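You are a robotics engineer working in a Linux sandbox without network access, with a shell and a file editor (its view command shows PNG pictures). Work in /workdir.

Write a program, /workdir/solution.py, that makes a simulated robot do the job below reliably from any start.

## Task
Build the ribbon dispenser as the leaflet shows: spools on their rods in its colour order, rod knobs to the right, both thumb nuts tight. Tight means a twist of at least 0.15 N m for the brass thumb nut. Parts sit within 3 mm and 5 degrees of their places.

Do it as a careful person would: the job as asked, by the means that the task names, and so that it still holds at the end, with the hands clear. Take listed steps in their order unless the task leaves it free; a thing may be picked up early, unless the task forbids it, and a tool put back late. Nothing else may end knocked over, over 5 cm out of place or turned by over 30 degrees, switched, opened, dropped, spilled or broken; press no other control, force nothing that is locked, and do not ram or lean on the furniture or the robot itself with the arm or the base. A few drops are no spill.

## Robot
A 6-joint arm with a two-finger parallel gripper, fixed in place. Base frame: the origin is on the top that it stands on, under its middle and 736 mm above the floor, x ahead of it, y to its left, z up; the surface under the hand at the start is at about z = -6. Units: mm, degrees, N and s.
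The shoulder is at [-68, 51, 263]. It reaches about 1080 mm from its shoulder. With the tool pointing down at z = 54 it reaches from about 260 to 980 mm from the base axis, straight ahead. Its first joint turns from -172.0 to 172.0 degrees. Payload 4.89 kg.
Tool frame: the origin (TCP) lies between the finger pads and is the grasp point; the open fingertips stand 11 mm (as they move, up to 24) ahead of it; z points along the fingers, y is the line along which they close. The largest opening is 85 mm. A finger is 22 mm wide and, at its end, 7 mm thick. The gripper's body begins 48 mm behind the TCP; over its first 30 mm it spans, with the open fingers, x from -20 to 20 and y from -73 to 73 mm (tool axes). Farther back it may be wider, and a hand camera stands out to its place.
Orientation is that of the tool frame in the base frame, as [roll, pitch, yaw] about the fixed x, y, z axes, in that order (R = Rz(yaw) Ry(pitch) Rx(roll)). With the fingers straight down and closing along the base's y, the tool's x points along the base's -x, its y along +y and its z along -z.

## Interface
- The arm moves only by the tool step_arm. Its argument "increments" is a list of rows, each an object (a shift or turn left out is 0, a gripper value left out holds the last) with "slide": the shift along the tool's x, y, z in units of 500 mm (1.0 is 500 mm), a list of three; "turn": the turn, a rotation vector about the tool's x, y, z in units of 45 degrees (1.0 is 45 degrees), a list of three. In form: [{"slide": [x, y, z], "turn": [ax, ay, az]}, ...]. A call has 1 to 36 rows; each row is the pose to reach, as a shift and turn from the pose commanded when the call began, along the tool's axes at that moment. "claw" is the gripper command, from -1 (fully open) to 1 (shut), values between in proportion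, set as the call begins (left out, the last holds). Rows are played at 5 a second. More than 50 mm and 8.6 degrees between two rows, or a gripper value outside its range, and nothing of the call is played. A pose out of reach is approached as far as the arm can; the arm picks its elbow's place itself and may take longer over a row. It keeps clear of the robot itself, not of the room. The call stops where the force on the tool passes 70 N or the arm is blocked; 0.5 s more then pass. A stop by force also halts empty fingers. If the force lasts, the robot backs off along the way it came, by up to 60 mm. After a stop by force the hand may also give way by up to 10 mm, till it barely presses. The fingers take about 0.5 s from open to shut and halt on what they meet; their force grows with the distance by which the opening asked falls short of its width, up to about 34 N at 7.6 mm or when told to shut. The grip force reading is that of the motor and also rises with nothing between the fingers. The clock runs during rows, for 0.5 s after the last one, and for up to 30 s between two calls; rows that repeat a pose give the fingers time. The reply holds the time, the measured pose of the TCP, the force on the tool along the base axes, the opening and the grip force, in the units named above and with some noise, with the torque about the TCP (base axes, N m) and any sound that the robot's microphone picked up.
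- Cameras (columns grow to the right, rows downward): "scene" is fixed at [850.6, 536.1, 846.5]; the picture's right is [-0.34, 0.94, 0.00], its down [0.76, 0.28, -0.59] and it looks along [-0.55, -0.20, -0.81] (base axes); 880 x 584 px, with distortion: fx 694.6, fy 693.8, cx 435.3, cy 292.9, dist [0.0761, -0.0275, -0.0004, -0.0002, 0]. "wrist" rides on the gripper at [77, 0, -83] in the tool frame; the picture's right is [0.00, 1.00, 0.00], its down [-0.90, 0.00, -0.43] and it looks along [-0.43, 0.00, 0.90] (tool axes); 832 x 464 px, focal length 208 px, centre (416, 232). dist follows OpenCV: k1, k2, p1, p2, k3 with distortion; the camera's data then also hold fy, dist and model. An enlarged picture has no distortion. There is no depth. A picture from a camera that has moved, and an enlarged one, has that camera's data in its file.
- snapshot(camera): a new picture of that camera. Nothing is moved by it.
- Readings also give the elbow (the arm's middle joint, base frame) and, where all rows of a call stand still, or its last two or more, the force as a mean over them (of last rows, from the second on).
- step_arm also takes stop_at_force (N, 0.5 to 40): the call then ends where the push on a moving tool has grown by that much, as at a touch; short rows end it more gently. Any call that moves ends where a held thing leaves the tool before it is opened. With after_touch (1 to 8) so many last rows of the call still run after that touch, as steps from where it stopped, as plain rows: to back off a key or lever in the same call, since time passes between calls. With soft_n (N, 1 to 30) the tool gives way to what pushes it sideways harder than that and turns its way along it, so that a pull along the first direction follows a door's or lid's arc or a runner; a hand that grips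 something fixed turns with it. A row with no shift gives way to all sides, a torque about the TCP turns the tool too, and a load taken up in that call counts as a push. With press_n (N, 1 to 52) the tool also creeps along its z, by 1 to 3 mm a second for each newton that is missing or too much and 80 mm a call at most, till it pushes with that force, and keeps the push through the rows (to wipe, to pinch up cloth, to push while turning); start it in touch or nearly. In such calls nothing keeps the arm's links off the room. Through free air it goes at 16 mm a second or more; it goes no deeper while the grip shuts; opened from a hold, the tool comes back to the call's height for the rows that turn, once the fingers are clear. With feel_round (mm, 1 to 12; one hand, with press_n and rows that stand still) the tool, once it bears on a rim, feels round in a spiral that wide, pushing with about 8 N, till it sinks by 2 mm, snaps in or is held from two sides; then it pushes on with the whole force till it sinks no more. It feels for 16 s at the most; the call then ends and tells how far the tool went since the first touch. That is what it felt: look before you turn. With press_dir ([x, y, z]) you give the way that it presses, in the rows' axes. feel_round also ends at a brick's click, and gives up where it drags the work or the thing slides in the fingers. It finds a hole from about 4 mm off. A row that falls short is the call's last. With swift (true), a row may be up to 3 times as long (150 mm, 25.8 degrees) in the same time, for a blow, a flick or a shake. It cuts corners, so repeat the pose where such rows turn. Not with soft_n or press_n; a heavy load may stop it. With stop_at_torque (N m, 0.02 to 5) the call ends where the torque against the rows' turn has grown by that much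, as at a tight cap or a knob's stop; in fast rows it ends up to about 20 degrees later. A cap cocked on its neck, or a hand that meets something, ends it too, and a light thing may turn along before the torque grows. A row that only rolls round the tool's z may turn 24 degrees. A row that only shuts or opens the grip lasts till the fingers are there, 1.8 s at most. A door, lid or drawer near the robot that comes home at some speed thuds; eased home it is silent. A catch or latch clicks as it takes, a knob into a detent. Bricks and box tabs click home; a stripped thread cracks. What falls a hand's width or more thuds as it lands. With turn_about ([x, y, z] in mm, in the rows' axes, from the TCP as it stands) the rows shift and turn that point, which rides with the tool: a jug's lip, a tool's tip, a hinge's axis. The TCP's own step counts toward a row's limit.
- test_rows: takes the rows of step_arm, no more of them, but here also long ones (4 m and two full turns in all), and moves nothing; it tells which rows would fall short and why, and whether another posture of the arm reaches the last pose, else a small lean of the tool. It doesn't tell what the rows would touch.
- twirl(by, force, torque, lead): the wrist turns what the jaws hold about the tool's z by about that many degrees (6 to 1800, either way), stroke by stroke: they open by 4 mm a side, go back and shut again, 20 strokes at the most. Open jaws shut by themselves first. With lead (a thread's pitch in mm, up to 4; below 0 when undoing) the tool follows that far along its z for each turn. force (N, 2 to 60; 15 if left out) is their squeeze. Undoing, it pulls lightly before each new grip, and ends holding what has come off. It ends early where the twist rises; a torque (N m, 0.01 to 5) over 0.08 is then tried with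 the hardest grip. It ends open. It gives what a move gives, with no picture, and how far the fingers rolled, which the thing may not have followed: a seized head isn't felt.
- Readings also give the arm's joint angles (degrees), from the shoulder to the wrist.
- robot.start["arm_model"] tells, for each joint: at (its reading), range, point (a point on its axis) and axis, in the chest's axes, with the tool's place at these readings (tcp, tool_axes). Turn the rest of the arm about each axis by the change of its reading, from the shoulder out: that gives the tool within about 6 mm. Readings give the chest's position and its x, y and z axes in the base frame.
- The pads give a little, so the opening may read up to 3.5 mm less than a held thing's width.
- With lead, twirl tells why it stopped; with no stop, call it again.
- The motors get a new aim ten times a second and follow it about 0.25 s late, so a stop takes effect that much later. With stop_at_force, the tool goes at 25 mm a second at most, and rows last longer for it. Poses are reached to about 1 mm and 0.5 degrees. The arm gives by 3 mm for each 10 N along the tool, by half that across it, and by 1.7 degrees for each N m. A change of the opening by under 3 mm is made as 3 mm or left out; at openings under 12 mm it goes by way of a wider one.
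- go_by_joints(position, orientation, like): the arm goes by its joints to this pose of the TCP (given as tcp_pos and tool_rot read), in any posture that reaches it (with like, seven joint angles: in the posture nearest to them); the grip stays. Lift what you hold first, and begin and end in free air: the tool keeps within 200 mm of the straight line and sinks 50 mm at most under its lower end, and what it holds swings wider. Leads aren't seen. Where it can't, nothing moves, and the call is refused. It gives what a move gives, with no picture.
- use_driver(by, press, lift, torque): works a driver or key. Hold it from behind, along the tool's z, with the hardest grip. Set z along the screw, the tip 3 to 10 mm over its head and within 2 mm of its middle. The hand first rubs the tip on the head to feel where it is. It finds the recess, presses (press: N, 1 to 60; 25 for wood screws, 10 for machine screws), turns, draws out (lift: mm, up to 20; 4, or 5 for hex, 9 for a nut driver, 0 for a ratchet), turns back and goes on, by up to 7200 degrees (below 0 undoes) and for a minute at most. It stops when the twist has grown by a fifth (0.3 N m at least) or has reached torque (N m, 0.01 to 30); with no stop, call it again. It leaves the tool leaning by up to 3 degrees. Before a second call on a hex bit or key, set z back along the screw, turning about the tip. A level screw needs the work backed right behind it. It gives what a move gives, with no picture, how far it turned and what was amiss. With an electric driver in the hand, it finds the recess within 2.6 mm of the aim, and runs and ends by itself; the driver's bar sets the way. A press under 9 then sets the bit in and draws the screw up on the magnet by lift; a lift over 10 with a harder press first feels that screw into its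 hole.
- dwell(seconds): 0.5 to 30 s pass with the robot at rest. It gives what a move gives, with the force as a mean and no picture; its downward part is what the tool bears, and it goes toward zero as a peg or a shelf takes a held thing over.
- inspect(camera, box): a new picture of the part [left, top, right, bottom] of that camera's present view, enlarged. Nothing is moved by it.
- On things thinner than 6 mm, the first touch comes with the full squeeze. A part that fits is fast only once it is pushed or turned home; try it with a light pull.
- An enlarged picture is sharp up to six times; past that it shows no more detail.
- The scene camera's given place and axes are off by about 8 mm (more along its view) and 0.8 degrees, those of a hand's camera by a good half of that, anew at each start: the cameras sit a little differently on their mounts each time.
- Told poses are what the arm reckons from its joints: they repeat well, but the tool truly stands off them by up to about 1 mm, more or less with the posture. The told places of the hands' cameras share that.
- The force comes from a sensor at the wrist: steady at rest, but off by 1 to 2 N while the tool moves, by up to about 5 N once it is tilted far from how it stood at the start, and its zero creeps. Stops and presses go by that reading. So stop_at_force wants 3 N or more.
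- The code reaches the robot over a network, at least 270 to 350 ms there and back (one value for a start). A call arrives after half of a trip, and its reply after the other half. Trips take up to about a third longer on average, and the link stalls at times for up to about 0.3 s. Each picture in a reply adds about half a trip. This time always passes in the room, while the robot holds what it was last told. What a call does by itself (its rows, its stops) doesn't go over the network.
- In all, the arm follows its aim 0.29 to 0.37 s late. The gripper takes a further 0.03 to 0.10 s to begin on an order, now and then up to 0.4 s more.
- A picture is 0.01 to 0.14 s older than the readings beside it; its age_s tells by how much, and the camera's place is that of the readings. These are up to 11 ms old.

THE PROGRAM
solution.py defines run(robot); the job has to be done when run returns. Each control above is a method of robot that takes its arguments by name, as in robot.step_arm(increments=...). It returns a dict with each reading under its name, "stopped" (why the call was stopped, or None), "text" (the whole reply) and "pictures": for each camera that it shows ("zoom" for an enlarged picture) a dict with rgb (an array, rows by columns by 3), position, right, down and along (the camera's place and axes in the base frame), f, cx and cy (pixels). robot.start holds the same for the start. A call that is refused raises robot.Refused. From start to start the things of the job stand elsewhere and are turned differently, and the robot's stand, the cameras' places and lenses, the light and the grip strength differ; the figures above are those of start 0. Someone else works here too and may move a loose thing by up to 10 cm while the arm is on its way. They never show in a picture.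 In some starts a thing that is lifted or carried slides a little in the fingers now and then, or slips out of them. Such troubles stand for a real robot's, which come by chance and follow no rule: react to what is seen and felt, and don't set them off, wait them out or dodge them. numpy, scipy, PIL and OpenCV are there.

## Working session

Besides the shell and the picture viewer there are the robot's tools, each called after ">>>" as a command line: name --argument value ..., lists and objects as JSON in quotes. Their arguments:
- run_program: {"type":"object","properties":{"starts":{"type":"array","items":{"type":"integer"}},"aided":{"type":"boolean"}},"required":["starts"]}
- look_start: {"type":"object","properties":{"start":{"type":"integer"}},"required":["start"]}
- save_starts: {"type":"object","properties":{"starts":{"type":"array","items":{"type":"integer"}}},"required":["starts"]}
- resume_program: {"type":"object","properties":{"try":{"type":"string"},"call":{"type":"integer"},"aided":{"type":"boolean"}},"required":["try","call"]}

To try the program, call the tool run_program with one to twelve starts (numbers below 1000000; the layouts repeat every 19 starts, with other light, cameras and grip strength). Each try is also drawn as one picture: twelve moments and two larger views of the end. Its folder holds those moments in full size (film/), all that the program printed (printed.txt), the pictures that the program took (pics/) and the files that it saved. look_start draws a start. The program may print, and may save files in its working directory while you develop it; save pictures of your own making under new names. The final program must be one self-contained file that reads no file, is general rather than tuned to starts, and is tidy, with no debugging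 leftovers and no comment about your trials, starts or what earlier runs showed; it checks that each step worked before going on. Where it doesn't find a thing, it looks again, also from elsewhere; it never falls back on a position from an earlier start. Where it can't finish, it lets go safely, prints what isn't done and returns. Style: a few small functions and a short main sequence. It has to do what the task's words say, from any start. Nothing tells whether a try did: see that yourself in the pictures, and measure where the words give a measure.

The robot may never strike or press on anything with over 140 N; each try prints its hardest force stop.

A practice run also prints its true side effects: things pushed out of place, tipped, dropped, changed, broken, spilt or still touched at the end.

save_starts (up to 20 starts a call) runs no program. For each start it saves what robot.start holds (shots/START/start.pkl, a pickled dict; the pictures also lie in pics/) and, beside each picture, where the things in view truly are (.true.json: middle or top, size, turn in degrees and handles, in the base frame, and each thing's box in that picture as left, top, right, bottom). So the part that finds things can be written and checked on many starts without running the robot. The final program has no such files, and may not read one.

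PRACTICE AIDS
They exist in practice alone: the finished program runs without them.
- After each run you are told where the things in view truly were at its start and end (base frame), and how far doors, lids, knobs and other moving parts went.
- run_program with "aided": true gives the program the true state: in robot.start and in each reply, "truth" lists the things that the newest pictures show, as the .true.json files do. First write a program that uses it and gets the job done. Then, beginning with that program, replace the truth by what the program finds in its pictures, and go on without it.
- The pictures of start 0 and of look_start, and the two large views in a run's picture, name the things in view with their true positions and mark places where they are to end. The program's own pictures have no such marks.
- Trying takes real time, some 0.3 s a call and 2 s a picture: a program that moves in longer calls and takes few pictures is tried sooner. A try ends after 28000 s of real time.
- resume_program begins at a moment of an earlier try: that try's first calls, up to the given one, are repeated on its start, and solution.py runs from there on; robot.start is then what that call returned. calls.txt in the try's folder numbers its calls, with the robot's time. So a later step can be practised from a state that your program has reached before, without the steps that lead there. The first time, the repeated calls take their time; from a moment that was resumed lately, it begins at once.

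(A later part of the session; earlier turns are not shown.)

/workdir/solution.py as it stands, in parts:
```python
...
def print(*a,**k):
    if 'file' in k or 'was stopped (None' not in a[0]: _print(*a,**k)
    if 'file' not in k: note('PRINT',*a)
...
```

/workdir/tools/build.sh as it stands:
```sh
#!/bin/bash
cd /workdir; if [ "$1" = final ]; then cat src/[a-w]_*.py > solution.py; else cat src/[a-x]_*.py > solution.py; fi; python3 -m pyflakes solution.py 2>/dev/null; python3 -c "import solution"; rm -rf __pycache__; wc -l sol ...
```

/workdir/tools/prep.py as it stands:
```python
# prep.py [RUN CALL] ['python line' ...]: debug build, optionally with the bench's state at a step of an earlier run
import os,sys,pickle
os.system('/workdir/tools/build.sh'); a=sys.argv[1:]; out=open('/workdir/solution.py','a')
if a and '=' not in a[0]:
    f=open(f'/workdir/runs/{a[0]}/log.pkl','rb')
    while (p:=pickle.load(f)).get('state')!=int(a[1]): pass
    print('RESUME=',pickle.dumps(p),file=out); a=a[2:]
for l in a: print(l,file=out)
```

```bash
cd /workdir && cat src/d_arm.py src/e_bench.py
```

```text
# ---------------------------------------------------------------- the arm

FIRST_AXIS, WRIST_OFFSET, HAND_LENGTH = np.array([60.0, 0.0]), 134.0, 256.0


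class Trouble(Exception):
    """A step has not worked."""


def homeward(pose):
    """The heading at which the last joint stands in the middle of its range, at a pose's place."""
    spoke = pose[:2, 3] - FIRST_AXIS
    return bearing(spoke) + 180 - np.degrees(np.arcsin(WRIST_OFFSET / max(norm(spoke), WRIST_OFFSET)))


def heading_and_tilt(pose):
    """A tool pose's heading, counted from where the last joint is centred, and its tilt as a rotation vector."""
    axis = np.cross((0, 0, -1), pose[:3, 2])
    tilt = unit(axis) * np.degrees(np.arctan2(norm(axis), -pose[2, 2]))
    home = homeward(pose)
    return np.r_[home + wrap(bearing((turn(*-tilt) @ pose)[:, 0]) - home), tilt]


def uncramped(pose):
    """A tool pose, shifted outward if the wrist is so near that the arm would meet the robot's body."""
    wrist = apply(pose, (0, 0, -HAND_LENGTH))
    spoke, least = wrist[:2] - FIRST_AXIS, 285 + 0.45 * max(275 - wrist[2], 0)
    return shift(*unit(spoke) * max(least - norm(spoke), 0)) @ pose


def line_of_poses(start, goal, step):
    a, b = (np.r_[pose[:3, 3], heading_and_tilt(pose)] for pose in (start, goal))
    count = int(max(norm(b[:3] - a[:3]) / step, (abs(b[3] - a[3]) + norm(b[4:] - a[4:])) / 8.4)) + 1
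    poses = [start]
    for p in np.linspace(a, b, count + 1)[1:]:
        way = between(poses[-1], uncramped(shift(*p[:3]) @ turn(*p[4:]) @ pointing(p[3])))
        poses += list(poses[-1] @ offset(np.linspace(0 * way, way, int(norm(way[:3]) / step) + 2)[1:]))
    return poses[1:]


def path_through(poses, step):
    path = [poses[0]]
    for goal in poses[1:]:
        path += line_of_poses(path[-1], uncramped(goal), step)
    return path[1:]


def rows_of(steps):
    return [{"slide": (step[:3] / 500).tolist(), "turn": (step[3:] / 45).tolist()} for step in steps]


class Arm:
    """Moves to poses given in the base frame and takes pictures with the hand's camera."""

    def __init__(self, robot):
        self.robot, self.reply = robot, robot.start
        self.aim = self.pose
        self.lens = View(robot.start["pictures"]["wrist"])
        self.camera, self.mount = inv(self.pose) @ self.lens.told, np.eye(4)

    @property
    def pose(self):
        pose = shift(*self.reply["tcp_pos"])
        pose[:3, :3] = Rotation.from_euler("xyz", self.reply["tool_rot"], degrees=True).as_matrix()
        return pose

    @property
    def opening(self):
        return self.reply["opening"]

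    def can_reach(self, *goals):
        poses, steps = path_through((self.aim, *goals), 45), [np.zeros(6)]
        for pose in poses[::-(len(poses) // 36 + 1)][::-1]:
            step = between(self.aim, pose)
            if norm(step[3:] - steps[-1][3:]) > 180:
                step[3:] -= 360 * unit(step[3:])
            steps.append(step)
        try:
            return "every row is in reach" in self.robot.test_rows(increments=rows_of(steps[1:]))["text"]
        except self.robot.Refused:
            return False

    def play(self, steps, opening=None, **options):
        """Plays shifts and turns from the present aim; tells whether something stopped them."""
        if opening is not None:
            options["claw"] = 1 - 2 * opening / 85
        try:
            self.reply = self.robot.step_arm(increments=rows_of(steps), **options)
        except self.robot.Refused as refusal:
            raise Trouble("a move was refused") from refusal
        short = "out of reach" in self.reply["text"]
        self.aim = self.pose if short or self.reply["stopped"] else self.aim @ offset(steps[-1])
        if short:
            raise Trouble("a pose is out of reach")
        return bool(self.reply["stopped"])

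    def go(self, *goals, step=45.0, **options):
        """Goes through goals on straight lines and comes to rest; tells whether something stopped it."""
        poses = path_through((self.aim, *goals), step)
        poses += poses[-1:] * 2
        while poses:
            steps = [between(self.aim, pose) for pose in poses[:36]]
            steps = list(itertools.takewhile(lambda six: norm(six[3:]) < 170, steps))
            if self.play(steps, **options):
                return True
            poses = poses[len(steps):]
        error = between(self.aim, self.pose)
        self.aim = self.aim @ offset(error if norm(error[:3]) > 1.5 else error / 2)
        return False

    def move(self, *goals, **options):
        """Goes through goals that should be free."""
        if self.go(*goals, **options):
            raise Trouble(f"a move was stopped ({self.reply['stopped']})")

    def move_exactly(self, goal, **options):
        """Goes to a goal gently, and once more while the joints have come to rest beside it."""
        for _ in range(4):
            self.move(goal, step=5, stop_at_force=5, **options)
            if norm(between(goal, self.pose)[:3]) < 0.7:
                return

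    def nudge(self, direction, distance):
        """Goes a short way, and makes up for what the joints fall short of it or overrun it."""
        start = self.pose[:3, 3]
        for _ in range(5):
            rest = distance - (self.pose[:3, 3] - start) @ direction
            if abs(rest) < 0.3 or self.go(shift(*rest * direction) @ self.aim, step=3, stop_at_force=4):
                return

    def grip(self, opening):
        self.play(np.zeros((2, 6)), opening)

    def look(self, middle, half):
        """An enlarged picture of a space of this half size round a pose."""
        self.lens.pose = self.pose @ self.camera @ self.mount
        corners = self.lens.project(apply(middle, unit(block(*[(-1, 0, 1)] * 3)) * half))
        size = np.array(self.lens.rgb.shape[1::-1])
        low = np.clip(corners.min(0), 0, size - 80)
        high = np.clip(corners.max(0), low + 80, size)
        reply = self.robot.inspect(camera="wrist", box=[int(value) for value in (*low, *high)])
        view = View(reply["pictures"]["zoom"], self.mount)
        view.hide(apply(self.pose, solid) for solid in finger_solids(self.opening))
        return view


# ---------------------------------------------------------------- the bench

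TRAVEL_HEIGHT = 150.0
LOOKOUTS = (-190, -30), (0, -100), (190, -30), (290, -110), (290, 40), (0, 40), (-260, 20), (-230, -150)
PAIRS = "panel", "rod", "nut"
STUDS = shift(-50, -70), shift(50, -70)
LEAFLET = shift(0, 330), (260, 150, 270)


def gaze(target, distance, lean, swing=0.0):
    """A tool pose from which the camera has a target in view."""
    return shift(*target[:3, 3]) @ pointing(homeward(target) + swing, lean) @ shift(0.6 * lean - 35, 0, 83 - distance)


class Bench:
    """What the robot knows of the work: where the dispenser and the parts are, and what the hand holds."""

    def __init__(self, robot):
        self.arm = Arm(robot)
        self.board = self.base = None       # the dispenser's frame, as first seen and now
        self.loose, self.racks = [], []
        self.built = []                     # parts with their poses in the dispenser's frame
        self.held = None
        self.lost = {}                      # by name, where a part was last if it fell or was missed
        self.upset = set()                  # the names of parts that may no longer lie as they were laid out
        self.failed_grips = []              # tool poses that were chosen but have not given a hold
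        self.overview = None

    def on_board(self, pose):
        return shift(*pose[:2, 3], self.board[2, 3]) @ turn(z=bearing(pose[:, 0]))

    def over_base(self, points):
        return (abs(apply(inv(self.base), points)[..., :2]) < BASE.half[:2]).all(-1).any()

    def solids(self):
        """The poses and half sizes of the built parts, then of the loose ones."""
        built = [(self.base @ part.pose, part.kind.half) for part in self.built]
        return built + [(part.pose, part.kind.half) for part in self.loose]

    def clearance(self, points, own=None):
        """How near points come to anything but the board and the part at own."""
        solids = [solid for solid in self.solids() if own is None or apart(solid[0], own) > 8] + self.racks
        solids += [(self.base, BASE.half), (self.board @ LEAFLET[0], LEAFLET[1])]
        solids += [(self.base @ stud, (5, 5, 50)) for stud in STUDS]
        return min(distances(points, *solid).min() for solid in solids)

    def could_lie(self, part):
        """Tells whether a part would neither float nor be sunk into something."""
        points = apply(part.pose, body_points(part.kind.half))
        room, height = self.clearance(points, part.pose), points[:, 2].min() - self.board[2, 3]
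        return height > -10 and room > (-20 if part.kind is PANEL else -12) and min(room, height) < 7

    def look(self, middle, half):
        view = self.arm.look(middle, half)
        view.screens = self.solids()
        if self.held:
            view.screens.append((self.arm.pose @ self.held.pose, self.held.part.kind.half))
        return view

    def travel(self, goal, **options):
        """Goes up, across and down to a goal."""
        height = max(self.board[2, 3] + TRAVEL_HEIGHT, min(self.arm.aim[2, 3], goal[2, 3]))
        first, last = (shift(z=max(height - pose[2, 3], 0)) @ pose for pose in (self.arm.aim, goal))
        self.arm.move(first, first, last, last, goal, **options)

    def views_of(self, ground, reach, *ways):
        """Yields views of the board from those of these distances, leans and swings that are free and in reach."""
        for goal in (gaze(ground, *way) for way in ways):
            if self.clearance(apply(goal, hand_points(85))) > -20 and self.arm.can_reach(shift(z=40) @ goal, goal):
                self.travel(goal, opening=85)
                yield self.arm.look(ground, (reach, reach, 0))

    def sight_base(self):
        """Finds the base roughly with the scene camera, and takes the hand over it, high above the leaflet."""
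        height, width = self.arm.robot.start["pictures"]["scene"]["rgb"].shape[:2]
        self.arm.move(shift(z=380 - self.arm.aim[2, 3]) @ self.arm.aim, opening=85)
        for swing in (0, 35, -70):
            self.arm.move(turn(z=swing) @ self.arm.aim)
            view = View(self.arm.robot.inspect(camera="scene", box=[0, 0, width, height])["pictures"]["zoom"])
            share, pose = find_base(view, np.array([400.0, 0, 0]), 600, (5, 5, 6, 0, 0, 2))
            if share > 0.8:
                self.board = self.base = pose
                return self.arm.move(shift(z=380 - pose[2, 3]) @ gaze(pose, 83, 0, -90))
        raise Trouble("the base is not in sight")

    def calibrate(self):
        """Finds the base and the true mount of the hand's camera from five views of the base."""
        middle, views, poses = self.base @ shift(z=22), [], []
        for lean, swing in ((0, -90), (35, -90), (0, 0), (35, 90), (0, 90)):
            self.arm.move(gaze(middle, 200, lean, swing))
            views.append(self.arm.look(middle, (130, 130, 0)))
            share, pose = find_base(views[-1], self.base[:3, 3], 120, (5, 5, 8, 1, 1, 2))
            if share < 0.6:
                raise Trouble("the base is not where it was seen")
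            poses.append(pose)
        terms = np.vstack([np.c_[np.eye(3), -view.pose[:3, :3]] for view in views])
        places = np.linalg.lstsq(terms, np.concatenate([pose[:3, 3] for pose in poses]), rcond=None)[0]
        for view in views:
            view.pose = view.pose @ shift(*places[3:])
        pose = refine(views, BASE.shape, shift(*places[:3]) @ turn(z=bearing(poses[-1][:, 0])),
                      (5, 5, 5, 0, 0, 2), (4, 2, 1, 0.7), mount_spread=(5, 5, 5, 1, 1, 1))
        if min(support(view, BASE.shape, pose) for view in views) < 0.72:
            self.base = self.on_board(poses[-1])
            raise Trouble("the views of the base do not agree")
        self.board = self.base = pose
        self.arm.mount = inv(views[0].told) @ views[0].pose

    def look_at_base(self):
        """Measures the base afresh, as it is loose."""
        view = self.look(self.base @ shift(z=22), (115, 135, 0))
        for play in (1.5, 6):
            share, pose = fit(view, BASE.shape, self.on_board(self.base), (play, play, 0.2, 0, 0, play / 2))
            if share > 0.6 and apart(pose, self.base) < 2 * play:
                self.base = pose
                return
        self.travel(gaze(self.base, 330, 0))
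        view = self.look(self.base, (230, 230, 0))
        view.screens, others = [], view.screens[len(self.built):]
        pose = find_base(view, self.on_board(self.base)[:3, 3], 130, (3, 3, 3, 0, 0, 2))[1]
        view.screens = [(pose @ part.pose, part.kind.half) for part in self.built] + others
        if support(view, BASE.shape, pose) > 0.7:
            self.base = self.on_board(pose)
        raise Trouble("the base is not where it was")

    def survey(self, spot):
        """Looks down on a spot; notes and returns the loose parts round it."""
        ground = self.on_board(spot)
        view = next(self.views_of(ground, 185, (340, 15), (300, 0), (280, 30), (260, -15), (300, 30, -90)), None)
        if not view:
            return []
        seen = [part for part in find_parts(view, ground[:3, 3], 180) if not self.over_base(part.pose[:3, 3])]

        def outdated(old):
            gone = apart(old.pose, ground) < 150 and view.shows(apply(old.pose, old.kind.shape[:, :3])).all()
            return gone or any(apart(old.pose, new.pose) < 22 or old.name == new.name in RIBBONS for new in seen)

        self.loose, self.overview = seen + [part for part in self.loose if not outdated(part)], view
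        return seen

    def examine(self, name, spot, others):
        """Looks from several sides for a part that may lie in any way near a spot; notes and returns it."""
        ground = self.on_board(spot)
        ways = (250, 5), (250, 30), (230, 35, -90), (240, -15), (230, 35, 90), (230, 30, -45)
        views = list(itertools.islice(self.views_of(ground, 130, *ways), 3))
        if len(views) < 2:
            return None
        for view in views:
            view.screens = self.solids()[:len(self.built)]
        part = next(filter(self.could_lie, find_fallen(views, name, spot, ground[:3, 3], others)), None)
        if part:
            self.loose = [old for old in self.loose if old.name != name or apart(old.pose, part.pose) > 22]
            self.lost[name] = part.pose
        return part

    def locate(self, name):
        """Looks for a part where it was last seen, then all over the board."""
        known = sorted((part.pose for part in self.loose if part.name == name), key=lambda pose: apart(pose, self.base))
        others = [self.base @ part.pose for part in self.built if part.name == name]
        spots = known + [self.board @ shift(*place) for place in LOOKOUTS]
        if name in self.lost:
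            spots, others = [self.lost[name]] + spots, (others + known)[:1] if name in PAIRS else []
            self.upset.add(name)
        for spot in [] if name in self.upset else spots:
            found = [part for part in self.survey(spot) if part.name == name]
            if found:
                return min(found, key=lambda part: apart(part.pose, spot))
        for spot in spots:
            hints = [part.pose for part in self.survey(spot)
                     if part.name == name and all(apart(part.pose, other) > 15 for other in others)]
            for place in hints + [spot]:
                part = self.examine(name, place, others)
                if part:
                    return part
        raise Trouble("the part is not to be found")
```

```bash
cd /workdir && cat src/f_handling.py src/x_debug.py
```

```text
# ---------------------------------------------------------------- handling

# The part as it lay, the grip on it, its pose in the tool frame and its edges as the camera sees them.
Hold = namedtuple("Hold", "part grip pose edges")


def is_handy(tool):
    """Tells whether the arm's joints have some play left at a tool pose."""
    return abs(heading_and_tilt(tool)[0] - homeward(tool)) < 160 and apart(uncramped(shift(z=-12) @ tool), tool) == 0


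def best_reachable(arm, choices):
    """Of (merit, tool pose, choice) entries, the best choice that the arm reaches."""
    for _, tool, choice in best_first(entry for entry in choices if is_handy(entry[1]))[:80]:
        if arm.can_reach(shift(z=110) @ tool @ shift(z=-65), shift(z=-10) @ tool):
            return choice
    raise Trouble("there is no room for the hand")


def regrips(grip):
    return 1 + regrips(grip.then) if grip.then else 0


def choose_grip(bench, part, grips, heading):
    """The grip on a part that has room, is quick to use and lies near a heading, with the part's turn for it."""
    choices = []
    for rank, grip in enumerate(grips):
        hand = np.vstack([hand_points(grip.opening), hand_points(grip.width + 2)])
        effort = min(4 * rank, 4 + rank / 2) + 5 * regrips(grip)
        for twin in part.kind.twins:
            tool = part.pose @ twin @ grip.tool
            points = apply(tool, hand)
            if tool[2, 2] < -0.47 and points[:, 2].min() > bench.board[2, 3] - 1:
                room = bench.clearance(points, part.pose)
                detour = abs(wrap(heading_and_tilt(tool)[0] - bearing(bench.base[:, 0]) - heading))
                failures = sum(norm(between(tool, earlier)) < 15 for earlier in bench.failed_grips)
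                merit = min(4 * room, room + 6, 14) - effort - detour / 60 - 12 * abs(tool[2, 1]) - 8 * failures
                if room > -6:
                    choices.append((merit, tool, (grip, twin)))
    grip, twin = best_reachable(bench.arm, choices)
    bench.failed_grips.append(part.pose @ twin @ grip.tool)
    return grip, twin


def free_place(bench, kind, source, grip):
    """A pose on the front of the board to put a part down at, with room for this grip and the next."""
    def way(pose):
        return apart(pose, source) + apart(pose, bench.base @ shift(y=-120)) + 2 * norm(between(source, pose)[3:])

    def is_free(pose):
        handy = all(is_handy(pose @ each.tool) for each in grips)
        return handy and bench.clearance(apply(pose, body), source) > 8 and room(pose) > 4

    def room(pose):
        return min(bench.clearance(apply(pose, points), source), 12)

    grips, body = (grip, grip.then or grip), body_points(kind.half)
    points = np.vstack([body, *(apply(each.tool, hand_points(each.opening)) for each in grips)])
    poses = [bench.board @ shift(x, y) @ turn(z=heading) @ grip.put_down
             for x in range(-240, 321, 20) for y in range(-150, -49, 20) for heading in range(0, 360, 45)]
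    choices = []
    for pose in itertools.islice(filter(is_free, sorted(poses, key=way)), 80):
        seen = bench.overview.shows(apply(pose, body)).all()
        choices.append((room(pose) + 10 * seen - way(pose) / 60, pose @ grip.tool, pose))
    return best_reachable(bench.arm, choices)


def hover_over(bench, part, grip, twin):
    """Holds the open hand over a part; returns the part's pose, turned for the grip, as seen from there."""
    kind, pose, turned = part.kind, part.pose, part.pose @ twin
    bench.travel(shift(z=55) @ turned @ grip.tool, opening=grip.opening)
    for _ in range(4):
        share, seen = fit(bench.look(pose, np.add(kind.half, 25)), kind.shape, pose, part.play)
        if share < 0.55:
            break
        turned = min((squared(kind, seen) @ each for each in kind.twins), key=lambda new: norm(between(turned, new)[3:]))
        if apart(seen, pose) < 3:
            return turned
        pose = seen
        bench.arm.move(shift(z=55) @ turned @ grip.tool)
    raise Trouble("the part is not where it was")


def pick(bench, part, grip, twin):
    """Takes hold of a part, and notes how it looks in the fingers."""
    arm, shape = bench.arm, part.kind.shape
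    bench.loose, bench.lost[part.name] = [other for other in bench.loose if other is not part], part.pose
    pose = hover_over(bench, part, grip, twin)
    arm.move(shift(z=50) @ pose @ grip.tool)
    arm.move_exactly(pose @ grip.tool)
    arm.grip(0)
    slack = between(arm.pose, pose @ grip.tool) * (1, 0, 1, 0, 1, 0)
    held = bench.held = Hold(part._replace(pose=pose), grip, offset(slack) @ inv(grip.tool), shape)
    view = view_of_held(bench)
    share, seen = fit(view, shape, arm.pose @ held.pose, (0.7,) * 6)
    if share < 0.4:
        part_with(bench)
        raise Trouble("the part sits amiss in the fingers")
    bench.failed_grips.pop()
    centred = shift(y=(inv(arm.pose) @ seen - held.pose)[1, 3]) @ held.pose
    bench.held = held._replace(pose=centred, edges=trace(view, shape, seen, arm.pose @ centred))


def part_with(bench):
    """Notes that the held part no longer goes with the hand."""
    if bench.held:
        bench.lost[bench.held.part.name], bench.held = bench.arm.pose @ bench.held.pose, None


def still_holding(bench):
    if bench.held and abs(bench.arm.opening - bench.held.grip.width) > 3.5:
        part_with(bench)
    return bench.held is not None


def view_of_held(bench):
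    if not still_holding(bench):
        raise Trouble("the part is not in the fingers")
    return bench.arm.look(bench.arm.pose @ bench.held.pose, np.add(bench.held.part.kind.half, 15))


def look_at_held(bench):
    """Measures how far the part has slid in the fingers."""
    view, tool, held = view_of_held(bench), bench.arm.pose, bench.held
    shape = moved(held.edges, held.pose)
    share, pose = fit(view, shape, tool, (0, 0.3, 0, 0, 0, 0))
    slid_share, slid_pose = fit(view, shape, tool, (4, 0.3, 4, 0, 5, 0))
    if slid_share > share + 0.06:
        share, pose = slid_share, slid_pose
    if share < 0.45:
        raise Trouble("the part has slid too far in the fingers")
    bench.held = held._replace(pose=inv(tool) @ pose @ held.pose)


def low_route(bench, goal):
    """A straight way to a goal, lifted no more than it takes for the hand and its load to clear things."""
    load = apply(bench.held.pose, body_points(bench.held.part.kind.half))
    points = np.vstack([hand_points(bench.arm.opening), load])

    def is_clear(pose):
        placed = apply(pose, points)
        return min(bench.clearance(placed), placed[:, 2].min() - bench.board[2, 3]) > 6

    poses = [bench.arm.aim] + line_of_poses(bench.arm.aim, goal, 15)
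    lifts = [next((z for z in range(0, 150, 4) if is_clear(shift(z=z) @ pose)), 150) for pose in poses]
    lifts = [min(max(lifts[:index + 3]), max(lifts[max(index - 2, 0):])) for index in range(len(lifts))]
    route = [shift(z=z) @ pose for z, pose in zip(lifts, poses)]
    return [route[0], *route, route[-1], goal]


def carry(bench, pose):
    """Takes the held part to a pose in free air, and looks how it then sits in the fingers."""
    goal = pose @ inv(bench.held.pose)
    route = low_route(bench, goal)
    if bench.arm.can_reach(*route):
        bench.arm.move(*route, step=16)
    else:
        bench.travel(goal, step=25)
    look_at_held(bench)


def guide(bench, pose):
    """Takes the held part a short way, gently."""
    bench.arm.move_exactly(pose @ inv(bench.held.pose))


def height_over(bench, pose):
    if not still_holding(bench):
        raise Trouble("the part is not in the fingers")
    return (bench.arm.pose @ bench.held.pose - pose)[2, 3]


def lower(bench, pose, force):
    """Lowers the held part till it touches; tells how far it then is above a pose."""
    if not bench.arm.go(shift(z=-5 - force / 2) @ pose @ inv(bench.held.pose), step=2, stop_at_force=force):
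        raise Trouble("nothing is felt under the part")
    return height_over(bench, pose)


def insert(bench, pose, depth, force):
    """Lets the held part down into or onto what takes it, feeling round if it catches."""
    arm = bench.arm
    guide(bench, shift(z=depth + 3) @ pose)
    if lower(bench, pose, force) > 2.5:
        arm.play(np.zeros((2, 6)), press_n=force, feel_round=3, press_dir=(-arm.aim[2, :3]).tolist())
        arm.aim = arm.pose
        if height_over(bench, pose) > 2.5:
            raise Trouble("the part does not go in")


def release(bench, spread=8):
    """Opens the fingers a little and draws them back."""
    arm = bench.arm
    arm.grip(min(arm.opening + spread, 85))
    part_with(bench)
    arm.move(arm.aim @ shift(z=-60), step=12)


def put_down(bench, pose):
    carry(bench, shift(z=21) @ pose)
    insert(bench, pose, 18, 4)
    release(bench, 14)


def take(bench, part, heading):
    """Gets a part into a grip in which it can be fitted, putting it down in between if need be."""
    grip, twin = choose_grip(bench, part, part.kind.grips, heading)
    while grip.then:
        pose = free_place(bench, part.kind, part.pose @ twin, grip)
        pick(bench, part, grip, twin)
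        put_down(bench, pose)
        level = 1 - abs(pose[2, :3])
        if level.min() > 0.02:
            raise Trouble("the part lay askew and has been laid flat")
        part = part._replace(pose=pose, play=np.r_[5 * level, 3 - 3 * level].round())
        grip, twin = choose_grip(bench, part, [grip.then], heading)
    pick(bench, part, grip, twin)


def misfit(bench, part):
    """How far the camera sees a part from its place, along the dispenser's axes; infinite if it is not seen."""
    pose, shape = bench.base @ part.pose, FITTED_SHAPES.get(part.kind, part.kind.shape)
    spread = np.r_[1 - 0.8 * abs(pose[2, :3]), 0.7, 0.7, 0.7] * part.play
    share, seen = fit(bench.look(pose, np.add(part.kind.half, 25)), shape, pose, spread)
    return (inv(bench.base) @ seen - part.pose)[:3, 3] if share > 0.4 else np.full(3, np.inf)


def confirm(bench, part):
    """Counts a part as built if it is seen at its place, from here or else from above."""
    bench.lost[part.name] = bench.base @ part.pose
    if norm(misfit(bench, part)) > 3.5:
        bench.travel(gaze(bench.base @ part.pose, 170, 10), opening=85)
        bench.look_at_base()
        if norm(misfit(bench, part)) > 3.5:
            raise Trouble(f"the {part.kind.name} does not sit at its place")
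    bench.built.append(part)
    del bench.lost[part.name]


def let_go(bench):
    """Puts what the hand holds back where it lay, or else beside the base, and draws the hand back."""
    with suppress(Trouble):
        if still_holding(bench):
            kind, pose = bench.held.part.kind, bench.held.part.pose
            if bench.over_base(apply(pose, body_points(kind.half))):
                pose = free_place(bench, kind, pose, bench.held.grip)
            return put_down(bench, pose)
    with suppress(Trouble):
        if bench.arm.opening < 80:
            release(bench)


# ---- debug
import pickle, sys
np.set_printoptions(suppress=True,precision=1,linewidth=200)
LOG=[]; DBG={'bench':None,'calls':0}
def note(*a):
    with open('debug.txt','a') as f: print(*a,file=f)
def dump(p):
    with open('log.pkl','ab') as f: pickle.dump(p,f)
def W(pose):
    b=DBG['bench']; B=np.eye(4) if b is None or b.board is None else b.board
    return inv(B)@pose
def who(n=2):
    f=sys._getframe(n); out=[]
    while f and f.f_code.co_name not in('build','run'):
        if f.f_code.co_name[0] not in '_<' and f.f_code.co_name not in('go','move'): out.append(f.f_code.co_name)
        f=f.f_back
    return '<'.join(out[:2])
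class Spy:
    def __init__(s,r): s.r=r; s.last=None
    def __getattr__(s,n):
        a=getattr(s.r,n)
        if n in('start','Refused'): return a
        def _f(**k):
            s.last=a(**k); DBG['calls']+=1
            if n=='step_arm': DBG['move']=DBG['calls']
            if n=='test_rows' and 'every row is in reach' not in s.last['text']: note('  test_rows',who(),s.last['text'][:160].replace('\n',' '))
            return s.last
        return _f
_binit=Bench.__init__
def _dinit(self,robot):
    if RESUME: robot.start['pictures']=robot.snapshot(camera='wrist')['pictures']
    DBG['bench']=self; self.board=None; _binit(self,Spy(robot))
    if RESUME:
        s=pickle.loads(RESUME); up=lambda L:[Part(n,KINDS[k],p,(6,1,1.5,1,1,1) if k=="rod" and p[2,3]==53 else pl) for n,k,p,pl in L]
        self.board,self.base,self.arm.mount,self.loose,self.built,self.racks,self.lost=s['board'],s['base'],s['mount'],up(s['loose']),up(s['built']),s['racks'],s['lost']; DBG['calls']=s['state']+1
Bench.__init__=_dinit
_look=Arm.look
def _dlook(self,*a,**k):
    v=_look(self,*a,**k); r=self.robot.last
    p=dict(r['pictures']['zoom']); p.update(tool=self.pose,opening=self.opening,mount=self.mount,truth=r.get('truth'),board=DBG['bench'].board,held=DBG['bench'].held and DBG['bench'].held.pose)
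    p['rgb']=cv2.imencode('.png',p['rgb'])[1]
    v.number=len(LOG); v.truth=r.get('truth'); LOG.append(0); dump(p)
    return v
Arm.look=_dlook
_fit=fit
def fit(view,shape,pose,spread,*a):
    u,q=_fit(view,shape,pose,spread,*a); w=who()
    if 'find_' in w or not hasattr(view,'number'): return u,q
    dump(dict(fit=view.number,shape=np.float32(shape),pose=q,prior=pose,screens=view.screens,who=w))
    c=q@DBG['bench'].held.pose if 'look_at_held' in w else q
    if 'base' in w.split('<')[0]: c=c@shift(z=25)
    t=''
    if view.truth:
        th=min(view.truth,key=lambda t:norm(np.array(t['centre'])-c[:3,3]))
        t=f"-true {th['name'][:10]} {W(c)[:3,3]-W(shift(*th['centre']))[:3,3]} tilt {th['tilt']}"
    note(f'  FIT v{view.number} {w} {u:.2f}',W(c)[:3,3],'d',between(pose,q),t)
    return u,q
_play=Arm.play
def _dplay(self,steps,*a,**k):
    try: return _play(self,steps,*a,**k)
    finally:
        r=self.reply; p=W(self.pose); R=W(np.eye(4))[:3,:3]
        extra=[l for l in r['text'].split('\n') if l.split(':')[0] not in ('time','tcp_pos','tool_rot','ft_force','ft_torque','opening','finger_force','joint angles','elbow','chest position','chest axes',"joints allow a turn about the tool's z of",'mean force','stops so far') and 'changed by as much' not in l]
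        if WATCH: extra+=[str(W(shift(*t['centre']))[:3,3])+(f"y{t['yaw']:.0f}t{t['tilt']}" if 'base' in t['name'] else '') for t in r.get('truth') or [] if any(w in t['name'] for w in WATCH)]
        note(f"    #{DBG['calls']} t{r['time']:.0f}",who(),p[:3,3],'F',R@r['ft_force'],f"Tz {r['ft_torque'][2]}",'op',r['opening'],'STOP' if r['stopped'] else '',*[e[:150] for e in extra])
Arm.play=_dplay
_survey=Bench.survey
def _dsurvey(self,spot):
    seen=_survey(self,spot)
    note(f'  SURVEY v{self.overview.number}',*[f"{p.name}{'^' if abs(p.pose[2,2])<.5 else ''}{W(p.pose)[:2,3].round().astype(int)}" for p in seen])
    return seen
Bench.survey=_dsurvey
_examine=Bench.examine
def _dexamine(self,name,spot,others):
    n0=len(LOG); p=_examine(self,name,spot,others); n=n0+1
    if len(LOG)<n0+2: note('  EXAMINE no views'); return p
    dump(dict(examine=n-1,count=len(LOG)-n0,last=spot,name=name,ground=self.on_board(spot),others=others,screens=[(self.base@q.pose,q.kind.half) for q in self.built]))
    if p:
        for k in range(n0,len(LOG)): dump(dict(fit=k,shape=np.float32(p.kind.shape),pose=p.pose,screens=[],who='examine'))
    note(f'  EXAMINE v{n-1}',name,p and f"{W(p.pose)[:3,3].round()} h{bearing(W(p.pose)[:,0]):.0f} {p.pose[2,:3].round(1)}",'true',*[f"{W(shift(*t['centre']))[:3,3].round()}t{t['tilt']}" for t in self.arm.robot.last.get('truth') or [] if name in t['name']])
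    return p
Bench.examine=_dexamine
_tighten=tighten
def tighten(arm,zero):
    g=_tighten(arm,zero); note(f'  TIGHT {g:.2f} zero {zero}',arm.reply['finger_force']); return g
def _wrapstep(f):
    def _g(bench,*a):
        note('STEP',f.__name__,*[x for x in a if isinstance(x,(str,int,float))],len(bench.built),'call',DBG.get('move'))
        pk=lambda L:[(p.name,p.kind.name,p.pose,p.play) for p in L]
        dump(dict(state=DBG.get('move'),board=bench.board,base=bench.base,mount=bench.arm.mount,loose=pk(bench.loose),built=pk(bench.built),racks=bench.racks,lost=bench.lost))
        return f(bench,*a)
    return _g
get_bearings,fit_panel,fit_spool,fit_rod,fit_bar,fit_nut,inspect_work=map(_wrapstep,(get_bearings,fit_panel,fit_spool,fit_rod,fit_bar,fit_nut,inspect_work))
_print=print
def print(*a,**k):
    if 'file' in k or 'was stopped (None' not in a[0]: _print(*a,**k)
    if 'file' not in k: note('PRINT',*a)
# drops of my own: INJECT maps a kind to the way (mm) after successive picks (None: no drop)
INJECT={}; CHANCE=0; MAXDROPS=2; RESUME=None; WATCH=(); UPTO=13
_steps=steps
def steps(): return list(_steps())[:UPTO]
_pick=pick
def pick(bench,part,grip,twin):
    DBG['drop']=None
    note('  PICK',part.name,'grip',[g is grip for g in part.kind.grips].index(True),between(bench.board,part.pose@twin@grip.tool)[:3],heading_and_tilt(part.pose@twin@grip.tool))
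    _pick(bench,part,grip,twin); q=INJECT.get(part.kind.name)
    rng=DBG.setdefault('rng',np.random.default_rng(int(abs(bench.board[0,3])*1000))); key=('n',len(bench.built))
    ch=CHANCE.get(part.kind.name,0) if isinstance(CHANCE,dict) else CHANCE
    if rng.random()<ch and DBG.get(key,0)<MAXDROPS:
        DBG[key]=DBG.get(key,0)+1; far=apart(part.pose,bench.base)
        DBG['drop']=rng.uniform(3,dict(panel=far+20,spool=far+100,rod=170,bar=far+90,nut=far+40)[part.kind.name] if not grip.then else 170)
    if q:
        t=q.pop(0)
        if t is not None: DBG['drop']=t
_play2=Arm.play
def _iplay(self,steps,*a,**k):
    b=DBG['bench']; t=DBG.get('drop')
    if t is not None and b.held and not a:
        way=np.cumsum(norm(np.diff(np.array([np.zeros(6),*steps])*(1,1,1,.5,.5,.5),axis=0),axis=1)); DBG['drop']=t-way[-1]
    if t is not None and b.held and not a and way[-1]>t:
        n=int(np.clip((way<t).sum(),1,len(steps))); DBG['drop']=None
        _play2(self,steps[:n],**k); note('INJECT',b.held.part.name,W(self.pose@b.held.pose)[:3,3])
        more=[between(offset(steps[n-1]),offset(s)) for s in steps[n:n+2]] or [np.zeros(6)]
        _play2(self,more,min(self.opening+5,85),**k); return True
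    return _play2(self,steps,*a,**k)
Arm.play=_iplay
```

```bash
cd /workdir && python3 tools/prep.py && tail -3 solution.py && python3 -c "
for s in (3000,3001,3002,3003,3004,3005): print(s,s%19)
print([s%19 for s in (110,132,216,321,401,510,1007,1027,1048,1068,1088,1108,1129,1149)])"
```

```text
1578 solution.py
        _play2(self,more,min(self.opening+5,85),**k); return True
    return _play2(self,steps,*a,**k)
Arm.play=_iplay
3000 17
3001 18
3002 0
3003 1
3004 2
3005 3
[15, 18, 7, 17, 2, 16, 0, 1, 3, 4, 5, 6, 8, 9]
```

>>> run_program --starts '[3000,3012,3013,3014]'

```text
start 3000: the program ran to its end; ended at 1676 s after 771 calls; force stops 0; side effects: none; picture: runs/046_start3000/film.png
truly, at the start (base frame, mm): green side panel middle [318.0, 121.0, 32.0], turned -5.0 degrees; green side panel middle [373.0, 116.0, 32.0], turned -5.0 degrees; spool rod middle [660.0, 80.0, 17.0], turned 175.0 degrees; spool rod middle [715.0, 75.0, 17.0], turned 175.0 degrees; pink ribbon spool middle [277.0, 4.0, 11.0], turned -5.0 degrees; red ribbon spool middle [739.0, -54.0, 11.0], turned -5.0 degrees; yellow ribbon spool middle [617.0, -122.0, 11.0], turned -122.0 degrees; teal ribbon spool middle [281.0, -139.0, 10.0], turned -92.0 degrees; purple ribbon spool middle [644.0, -45.0, 11.0], turned -5.0 degrees; blue ribbon spool middle [366.0, -74.0, 11.0], turned 66.0 degrees; guide bar middle [771.0, 74.0, 17.0], turned 85.0 degrees; brass thumb nut middle [448.0, -96.0, 8.0], turned 44.0 degrees; brass thumb nut middle [548.0, -136.0, 8.0], turned 98.0 degrees; dispenser base middle [512.0, 42.0, 25.0], turned -5.0 degrees; cream work board middle [509.0, 18.0, 5.0], turned -5.0 degrees
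truly, at the end (base frame, mm): green side panel middle [473.0, 63.0, 38.0], turned -5.0 degrees; green side panel middle [554.0, 56.0, 38.0], turned -5.0 degrees; spool rod middle [521.0, 89.0, 53.0], turned -95.0 degrees; spool rod middle [715.0, 75.0, 17.0], turned 175.0 degrees; pink ribbon spool middle [354.0, -93.0, 25.0], turned -4.0 degrees; red ribbon spool middle [739.0, -54.0, 11.0], turned -5.0 degrees; yellow ribbon spool middle [617.0, -127.0, 11.0], turned -120.0 degrees; teal ribbon spool middle [490.0, 33.0, 48.0], turned -95.0 degrees; purple ribbon spool middle [495.0, 92.0, 51.0], turned -95.0 degrees; blue ribbon spool middle [517.0, 90.0, 51.0], turned 85.0 degrees; guide bar middle [771.0, 74.0, 17.0], turned 85.0 degrees; brass thumb nut middle [448.0, -96.0, 8.0], turned 44.0 degrees; brass thumb nut middle [548.0, -136.0, 8.0], turned 98.0 degrees; dispenser base middle [512.0, 43.0, 25.0], turned -5.0 degrees; cream work board middle [509.0, 18.0, 5.0], turned -5.0 degrees; leaflet middle [536.0, 338.0, 127.0], turned 5.0 degrees
teal spool: a move was stopped (stopped in row 3: the force on the tool changed by as much as was asked; the commanded pose now lies on the row's line, as far along as the tool got).
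pink spool: a move was stopped (stopped in row 4: the force on the tool changed by as much as was asked; the commanded pose now lies on the row's line, as far along as the tool got).
pink spool: a move was stopped (stopped in row 4: the force on the tool changed by as much as was asked; the commanded pose now lies on the row's line, as far along as the tool got).
pink spool: a move was stopped (stopped in row 4: the force on the tool changed by as much as was asked; the commanded pose now lies on the row's line, as far along as the tool got).
pink spool: a move was stopped (stopped in row 4: the force on the tool changed by as much as was asked; the commanded pose now lies on the row's line, as far along as the tool got).
pink spool: a move was stopped (stopped in row 4: the force on the tool changed by as much as was asked; the commanded pose now lies on the row's line, as far along as the tool got).
pink spool: a move was stopped (stopped in row 4: the force on the tool changed by as much as was asked; the commanded pose now lies on the row's line, as far along as the tool got).
pink spool: a move was stopped (stopped in row 4: the force on the tool changed by as much as was asked; the commanded pose now lies on the row's line, as far along as the tool got).
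pink spool: a move was stopped (stopped in row 4: the force on the tool changed by as much as was asked; the commanded pose now lies on the row's line, as far along as the tool got).
pink spool: a move was stopped (stopped in row 4: the force on the tool changed by as much as was asked; the commanded pose now lies on the row's line, as far along as the tool got).
pink spool: a move was stopped (stopped in row 4: the force on the tool changed by as much as was asked; the commanded pose now lies on the row's line, as far along as the tool got).
Not done: pink spool, red spool, yellow spool, rod of the pink spool's row, guide bar, left nut, right nut

start 3012: the program ran to its end; ended at 1577 s after 763 calls; force stops 0; side effects: none; picture: runs/046_start3012/film.png
truly, at the start (base frame, mm): green side panel middle [328.0, 201.0, 36.0], turned 5.0 degrees; green side panel middle [383.0, 206.0, 36.0], turned 5.0 degrees; spool rod middle [672.0, 223.0, 21.0], turned -175.0 degrees; spool rod middle [727.0, 227.0, 21.0], turned -175.0 degrees; pink ribbon spool middle [309.0, 79.0, 15.0], turned 5.0 degrees; red ribbon spool middle [773.0, 105.0, 15.0], turned 5.0 degrees; yellow ribbon spool middle [653.0, 11.0, 15.0], turned 159.0 degrees; teal ribbon spool middle [420.0, -55.0, 14.0], turned -9.0 degrees; purple ribbon spool middle [679.0, 97.0, 15.0], turned 5.0 degrees; blue ribbon spool middle [398.0, 92.0, 15.0], turned 5.0 degrees; guide bar middle [782.0, 236.0, 21.0], turned 95.0 degrees; brass thumb nut middle [467.0, 24.0, 12.0], turned -123.0 degrees; brass thumb nut middle [571.0, 42.0, 12.0], turned -106.0 degrees; cream work board middle [535.0, 134.0, 9.0], turned 5.0 degrees; dispenser base middle [533.0, 159.0, 29.0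], turned 5.0 degrees
truly, at the end (base frame, mm): green side panel middle [490.0, 174.0, 42.0], turned 6.0 degrees; green side panel middle [570.0, 181.0, 42.0], turned 5.0 degrees; spool rod middle [532.0, 208.0, 57.0], turned -85.0 degrees; spool rod middle [538.0, 149.0, 57.0], turned -85.0 degrees; pink ribbon spool middle [510.0, 146.0, 56.0], turned -85.0 degrees; red ribbon spool middle [532.0, 148.0, 56.0], turned 95.0 degrees; yellow ribbon spool middle [554.0, 150.0, 56.0], turned -85.0 degrees; teal ribbon spool middle [505.0, 206.0, 56.0], turned -86.0 degrees; purple ribbon spool middle [527.0, 208.0, 56.0], turned 94.0 degrees; blue ribbon spool middle [549.0, 209.0, 56.0], turned -86.0 degrees; guide bar middle [538.0, 91.0, 39.0], turned 4.0 degrees; brass thumb nut middle [588.0, 96.0, 51.0], turned -121.0 degrees; brass thumb nut middle [488.0, 86.0, 51.0], turned -99.0 degrees; dispenser base middle [531.0, 161.0, 29.0], turned 5.0 degrees; cream work board middle [535.0, 135.0, 9.0], turned 5.0 degrees; leaflet middle [567.0, 455.0, 131.0], turned 4.0 degrees
blue spool: a move was stopped (stopped in row 3: the force on the tool changed by as much as was asked; the commanded pose now lies on the row's line, as far along as the tool got).
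rod of the pink spool's row: the rod catches.
The dispenser is built.

start 3013: the program ran to its end; ended at 1227 s after 619 calls; force stops 0; side effects: none; picture: runs/046_start3013/film.png
truly, at the start (base frame, mm): green side panel middle [76.0, 364.0, 29.0], turned 48.0 degrees; green side panel middle [113.0, 405.0, 29.0], turned 48.0 degrees; spool rod middle [311.0, 615.0, 15.0], turned -132.0 degrees; spool rod middle [348.0, 657.0, 15.0], turned -132.0 degrees; pink ribbon spool middle [146.0, 262.0, 9.0], turned 48.0 degrees; red ribbon spool middle [466.0, 600.0, 9.0], turned 48.0 degrees; yellow ribbon spool middle [463.0, 469.0, 9.0], turned 48.0 degrees; teal ribbon spool middle [327.0, 290.0, 9.0], turned 119.0 degrees; purple ribbon spool middle [403.0, 529.0, 9.0], turned 48.0 degrees; blue ribbon spool middle [202.0, 332.0, 9.0], turned 48.0 degrees; guide bar middle [382.0, 701.0, 14.0], turned 138.0 degrees; brass thumb nut middle [360.0, 378.0, 5.0], turned 1.0 degrees; brass thumb nut middle [381.0, 430.0, 5.0], turned -155.0 degrees; cream work board middle [272.0, 457.0, 3.0], turned 48.0 degrees; dispenser base middle [254.0, 474.0, 23.0], turned 48.0 degrees
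truly, at the end (base frame, mm): green side panel middle [213.0, 455.0, 35.0], turned 48.0 degrees; green side panel middle [268.0, 515.0, 35.0], turned 48.0 degrees; spool rod middle [221.0, 509.0, 51.0], turned -42.0 degrees; spool rod middle [267.0, 468.0, 51.0], turned -42.0 degrees; pink ribbon spool middle [249.0, 448.0, 49.0], turned 138.0 degrees; red ribbon spool middle [263.0, 465.0, 49.0], turned 138.0 degrees; yellow ribbon spool middle [278.0, 481.0, 49.0], turned 138.0 degrees; teal ribbon spool middle [203.0, 489.0, 49.0], turned -42.0 degrees; purple ribbon spool middle [218.0, 506.0, 49.0], turned -42.0 degrees; blue ribbon spool middle [233.0, 522.0, 49.0], turned 138.0 degrees; guide bar middle [306.0, 426.0, 32.0], turned -132.0 degrees; brass thumb nut middle [339.0, 465.0, 44.0], turned -10.0 degrees; brass thumb nut middle [273.0, 390.0, 44.0], turned -148.0 degrees; dispenser base middle [253.0, 474.0, 23.0], turned 48.0 degrees; cream work board middle [272.0, 457.0, 3.0], turned 48.0 degrees; leaflet middle [-6.0, 604.0, 124.0], turned 43.0 degrees
The dispenser is built.

start 3014: the program ran to its end; ended at 1249 s after 606 calls; force stops 0; side effects: none; picture: runs/046_start3014/film.png
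truly, at the start (base frame, mm): green side panel middle [103.0, 353.0, 28.0], turned 47.0 degrees; green side panel middle [140.0, 393.0, 28.0], turned 47.0 degrees; spool rod middle [342.0, 600.0, 13.0], turned -133.0 degrees; spool rod middle [379.0, 641.0, 13.0], turned -133.0 degrees; pink ribbon spool middle [171.0, 250.0, 7.0], turned 47.0 degrees; red ribbon spool middle [500.0, 574.0, 7.0], turned -142.0 degrees; yellow ribbon spool middle [491.0, 451.0, 7.0], turned 47.0 degrees; teal ribbon spool middle [296.0, 170.0, 6.0], turned -37.0 degrees; purple ribbon spool middle [422.0, 526.0, 7.0], turned 128.0 degrees; blue ribbon spool middle [228.0, 319.0, 7.0], turned 47.0 degrees; guide bar middle [414.0, 685.0, 13.0], turned 137.0 degrees; brass thumb nut middle [347.0, 316.0, 4.0], turned -69.0 degrees; brass thumb nut middle [448.0, 386.0, 4.0], turned -146.0 degrees; dispenser base middle [282.0, 460.0, 21.0], turned 47.0 degrees; cream work board middle [301.0, 443.0, 1.0], turned 47.0 degrees
truly, at the end (base frame, mm): green side panel middle [241.0, 442.0, 34.0], turned 47.0 degrees; green side panel middle [296.0, 501.0, 34.0], turned 47.0 degrees; spool rod middle [251.0, 497.0, 49.0], turned -43.0 degrees; spool rod middle [294.0, 455.0, 49.0], turned -43.0 degrees; pink ribbon spool middle [276.0, 435.0, 48.0], turned -43.0 degrees; red ribbon spool middle [291.0, 451.0, 48.0], turned -43.0 degrees; yellow ribbon spool middle [306.0, 467.0, 48.0], turned 137.0 degrees; teal ribbon spool middle [232.0, 476.0, 48.0], turned 137.0 degrees; purple ribbon spool middle [247.0, 493.0, 48.0], turned -43.0 degrees; blue ribbon spool middle [262.0, 509.0, 48.0], turned -43.0 degrees; guide bar middle [333.0, 412.0, 31.0], turned 47.0 degrees; brass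 thumb nut middle [299.0, 375.0, 43.0], turned -87.0 degrees; brass thumb nut middle [367.0, 449.0, 43.0], turned -161.0 degrees; dispenser base middle [282.0, 460.0, 21.0], turned 47.0 degrees; cream work board middle [300.0, 443.0, 1.0], turned 47.0 degrees; leaflet middle [72.0, 635.0, 123.0], turned 42.0 degrees
yellow spool: a move was stopped (stopped in row 11: the force on the tool changed by as much as was asked; the commanded pose now lies on the row's line, as far along as the tool got).
The dispenser is built.
```

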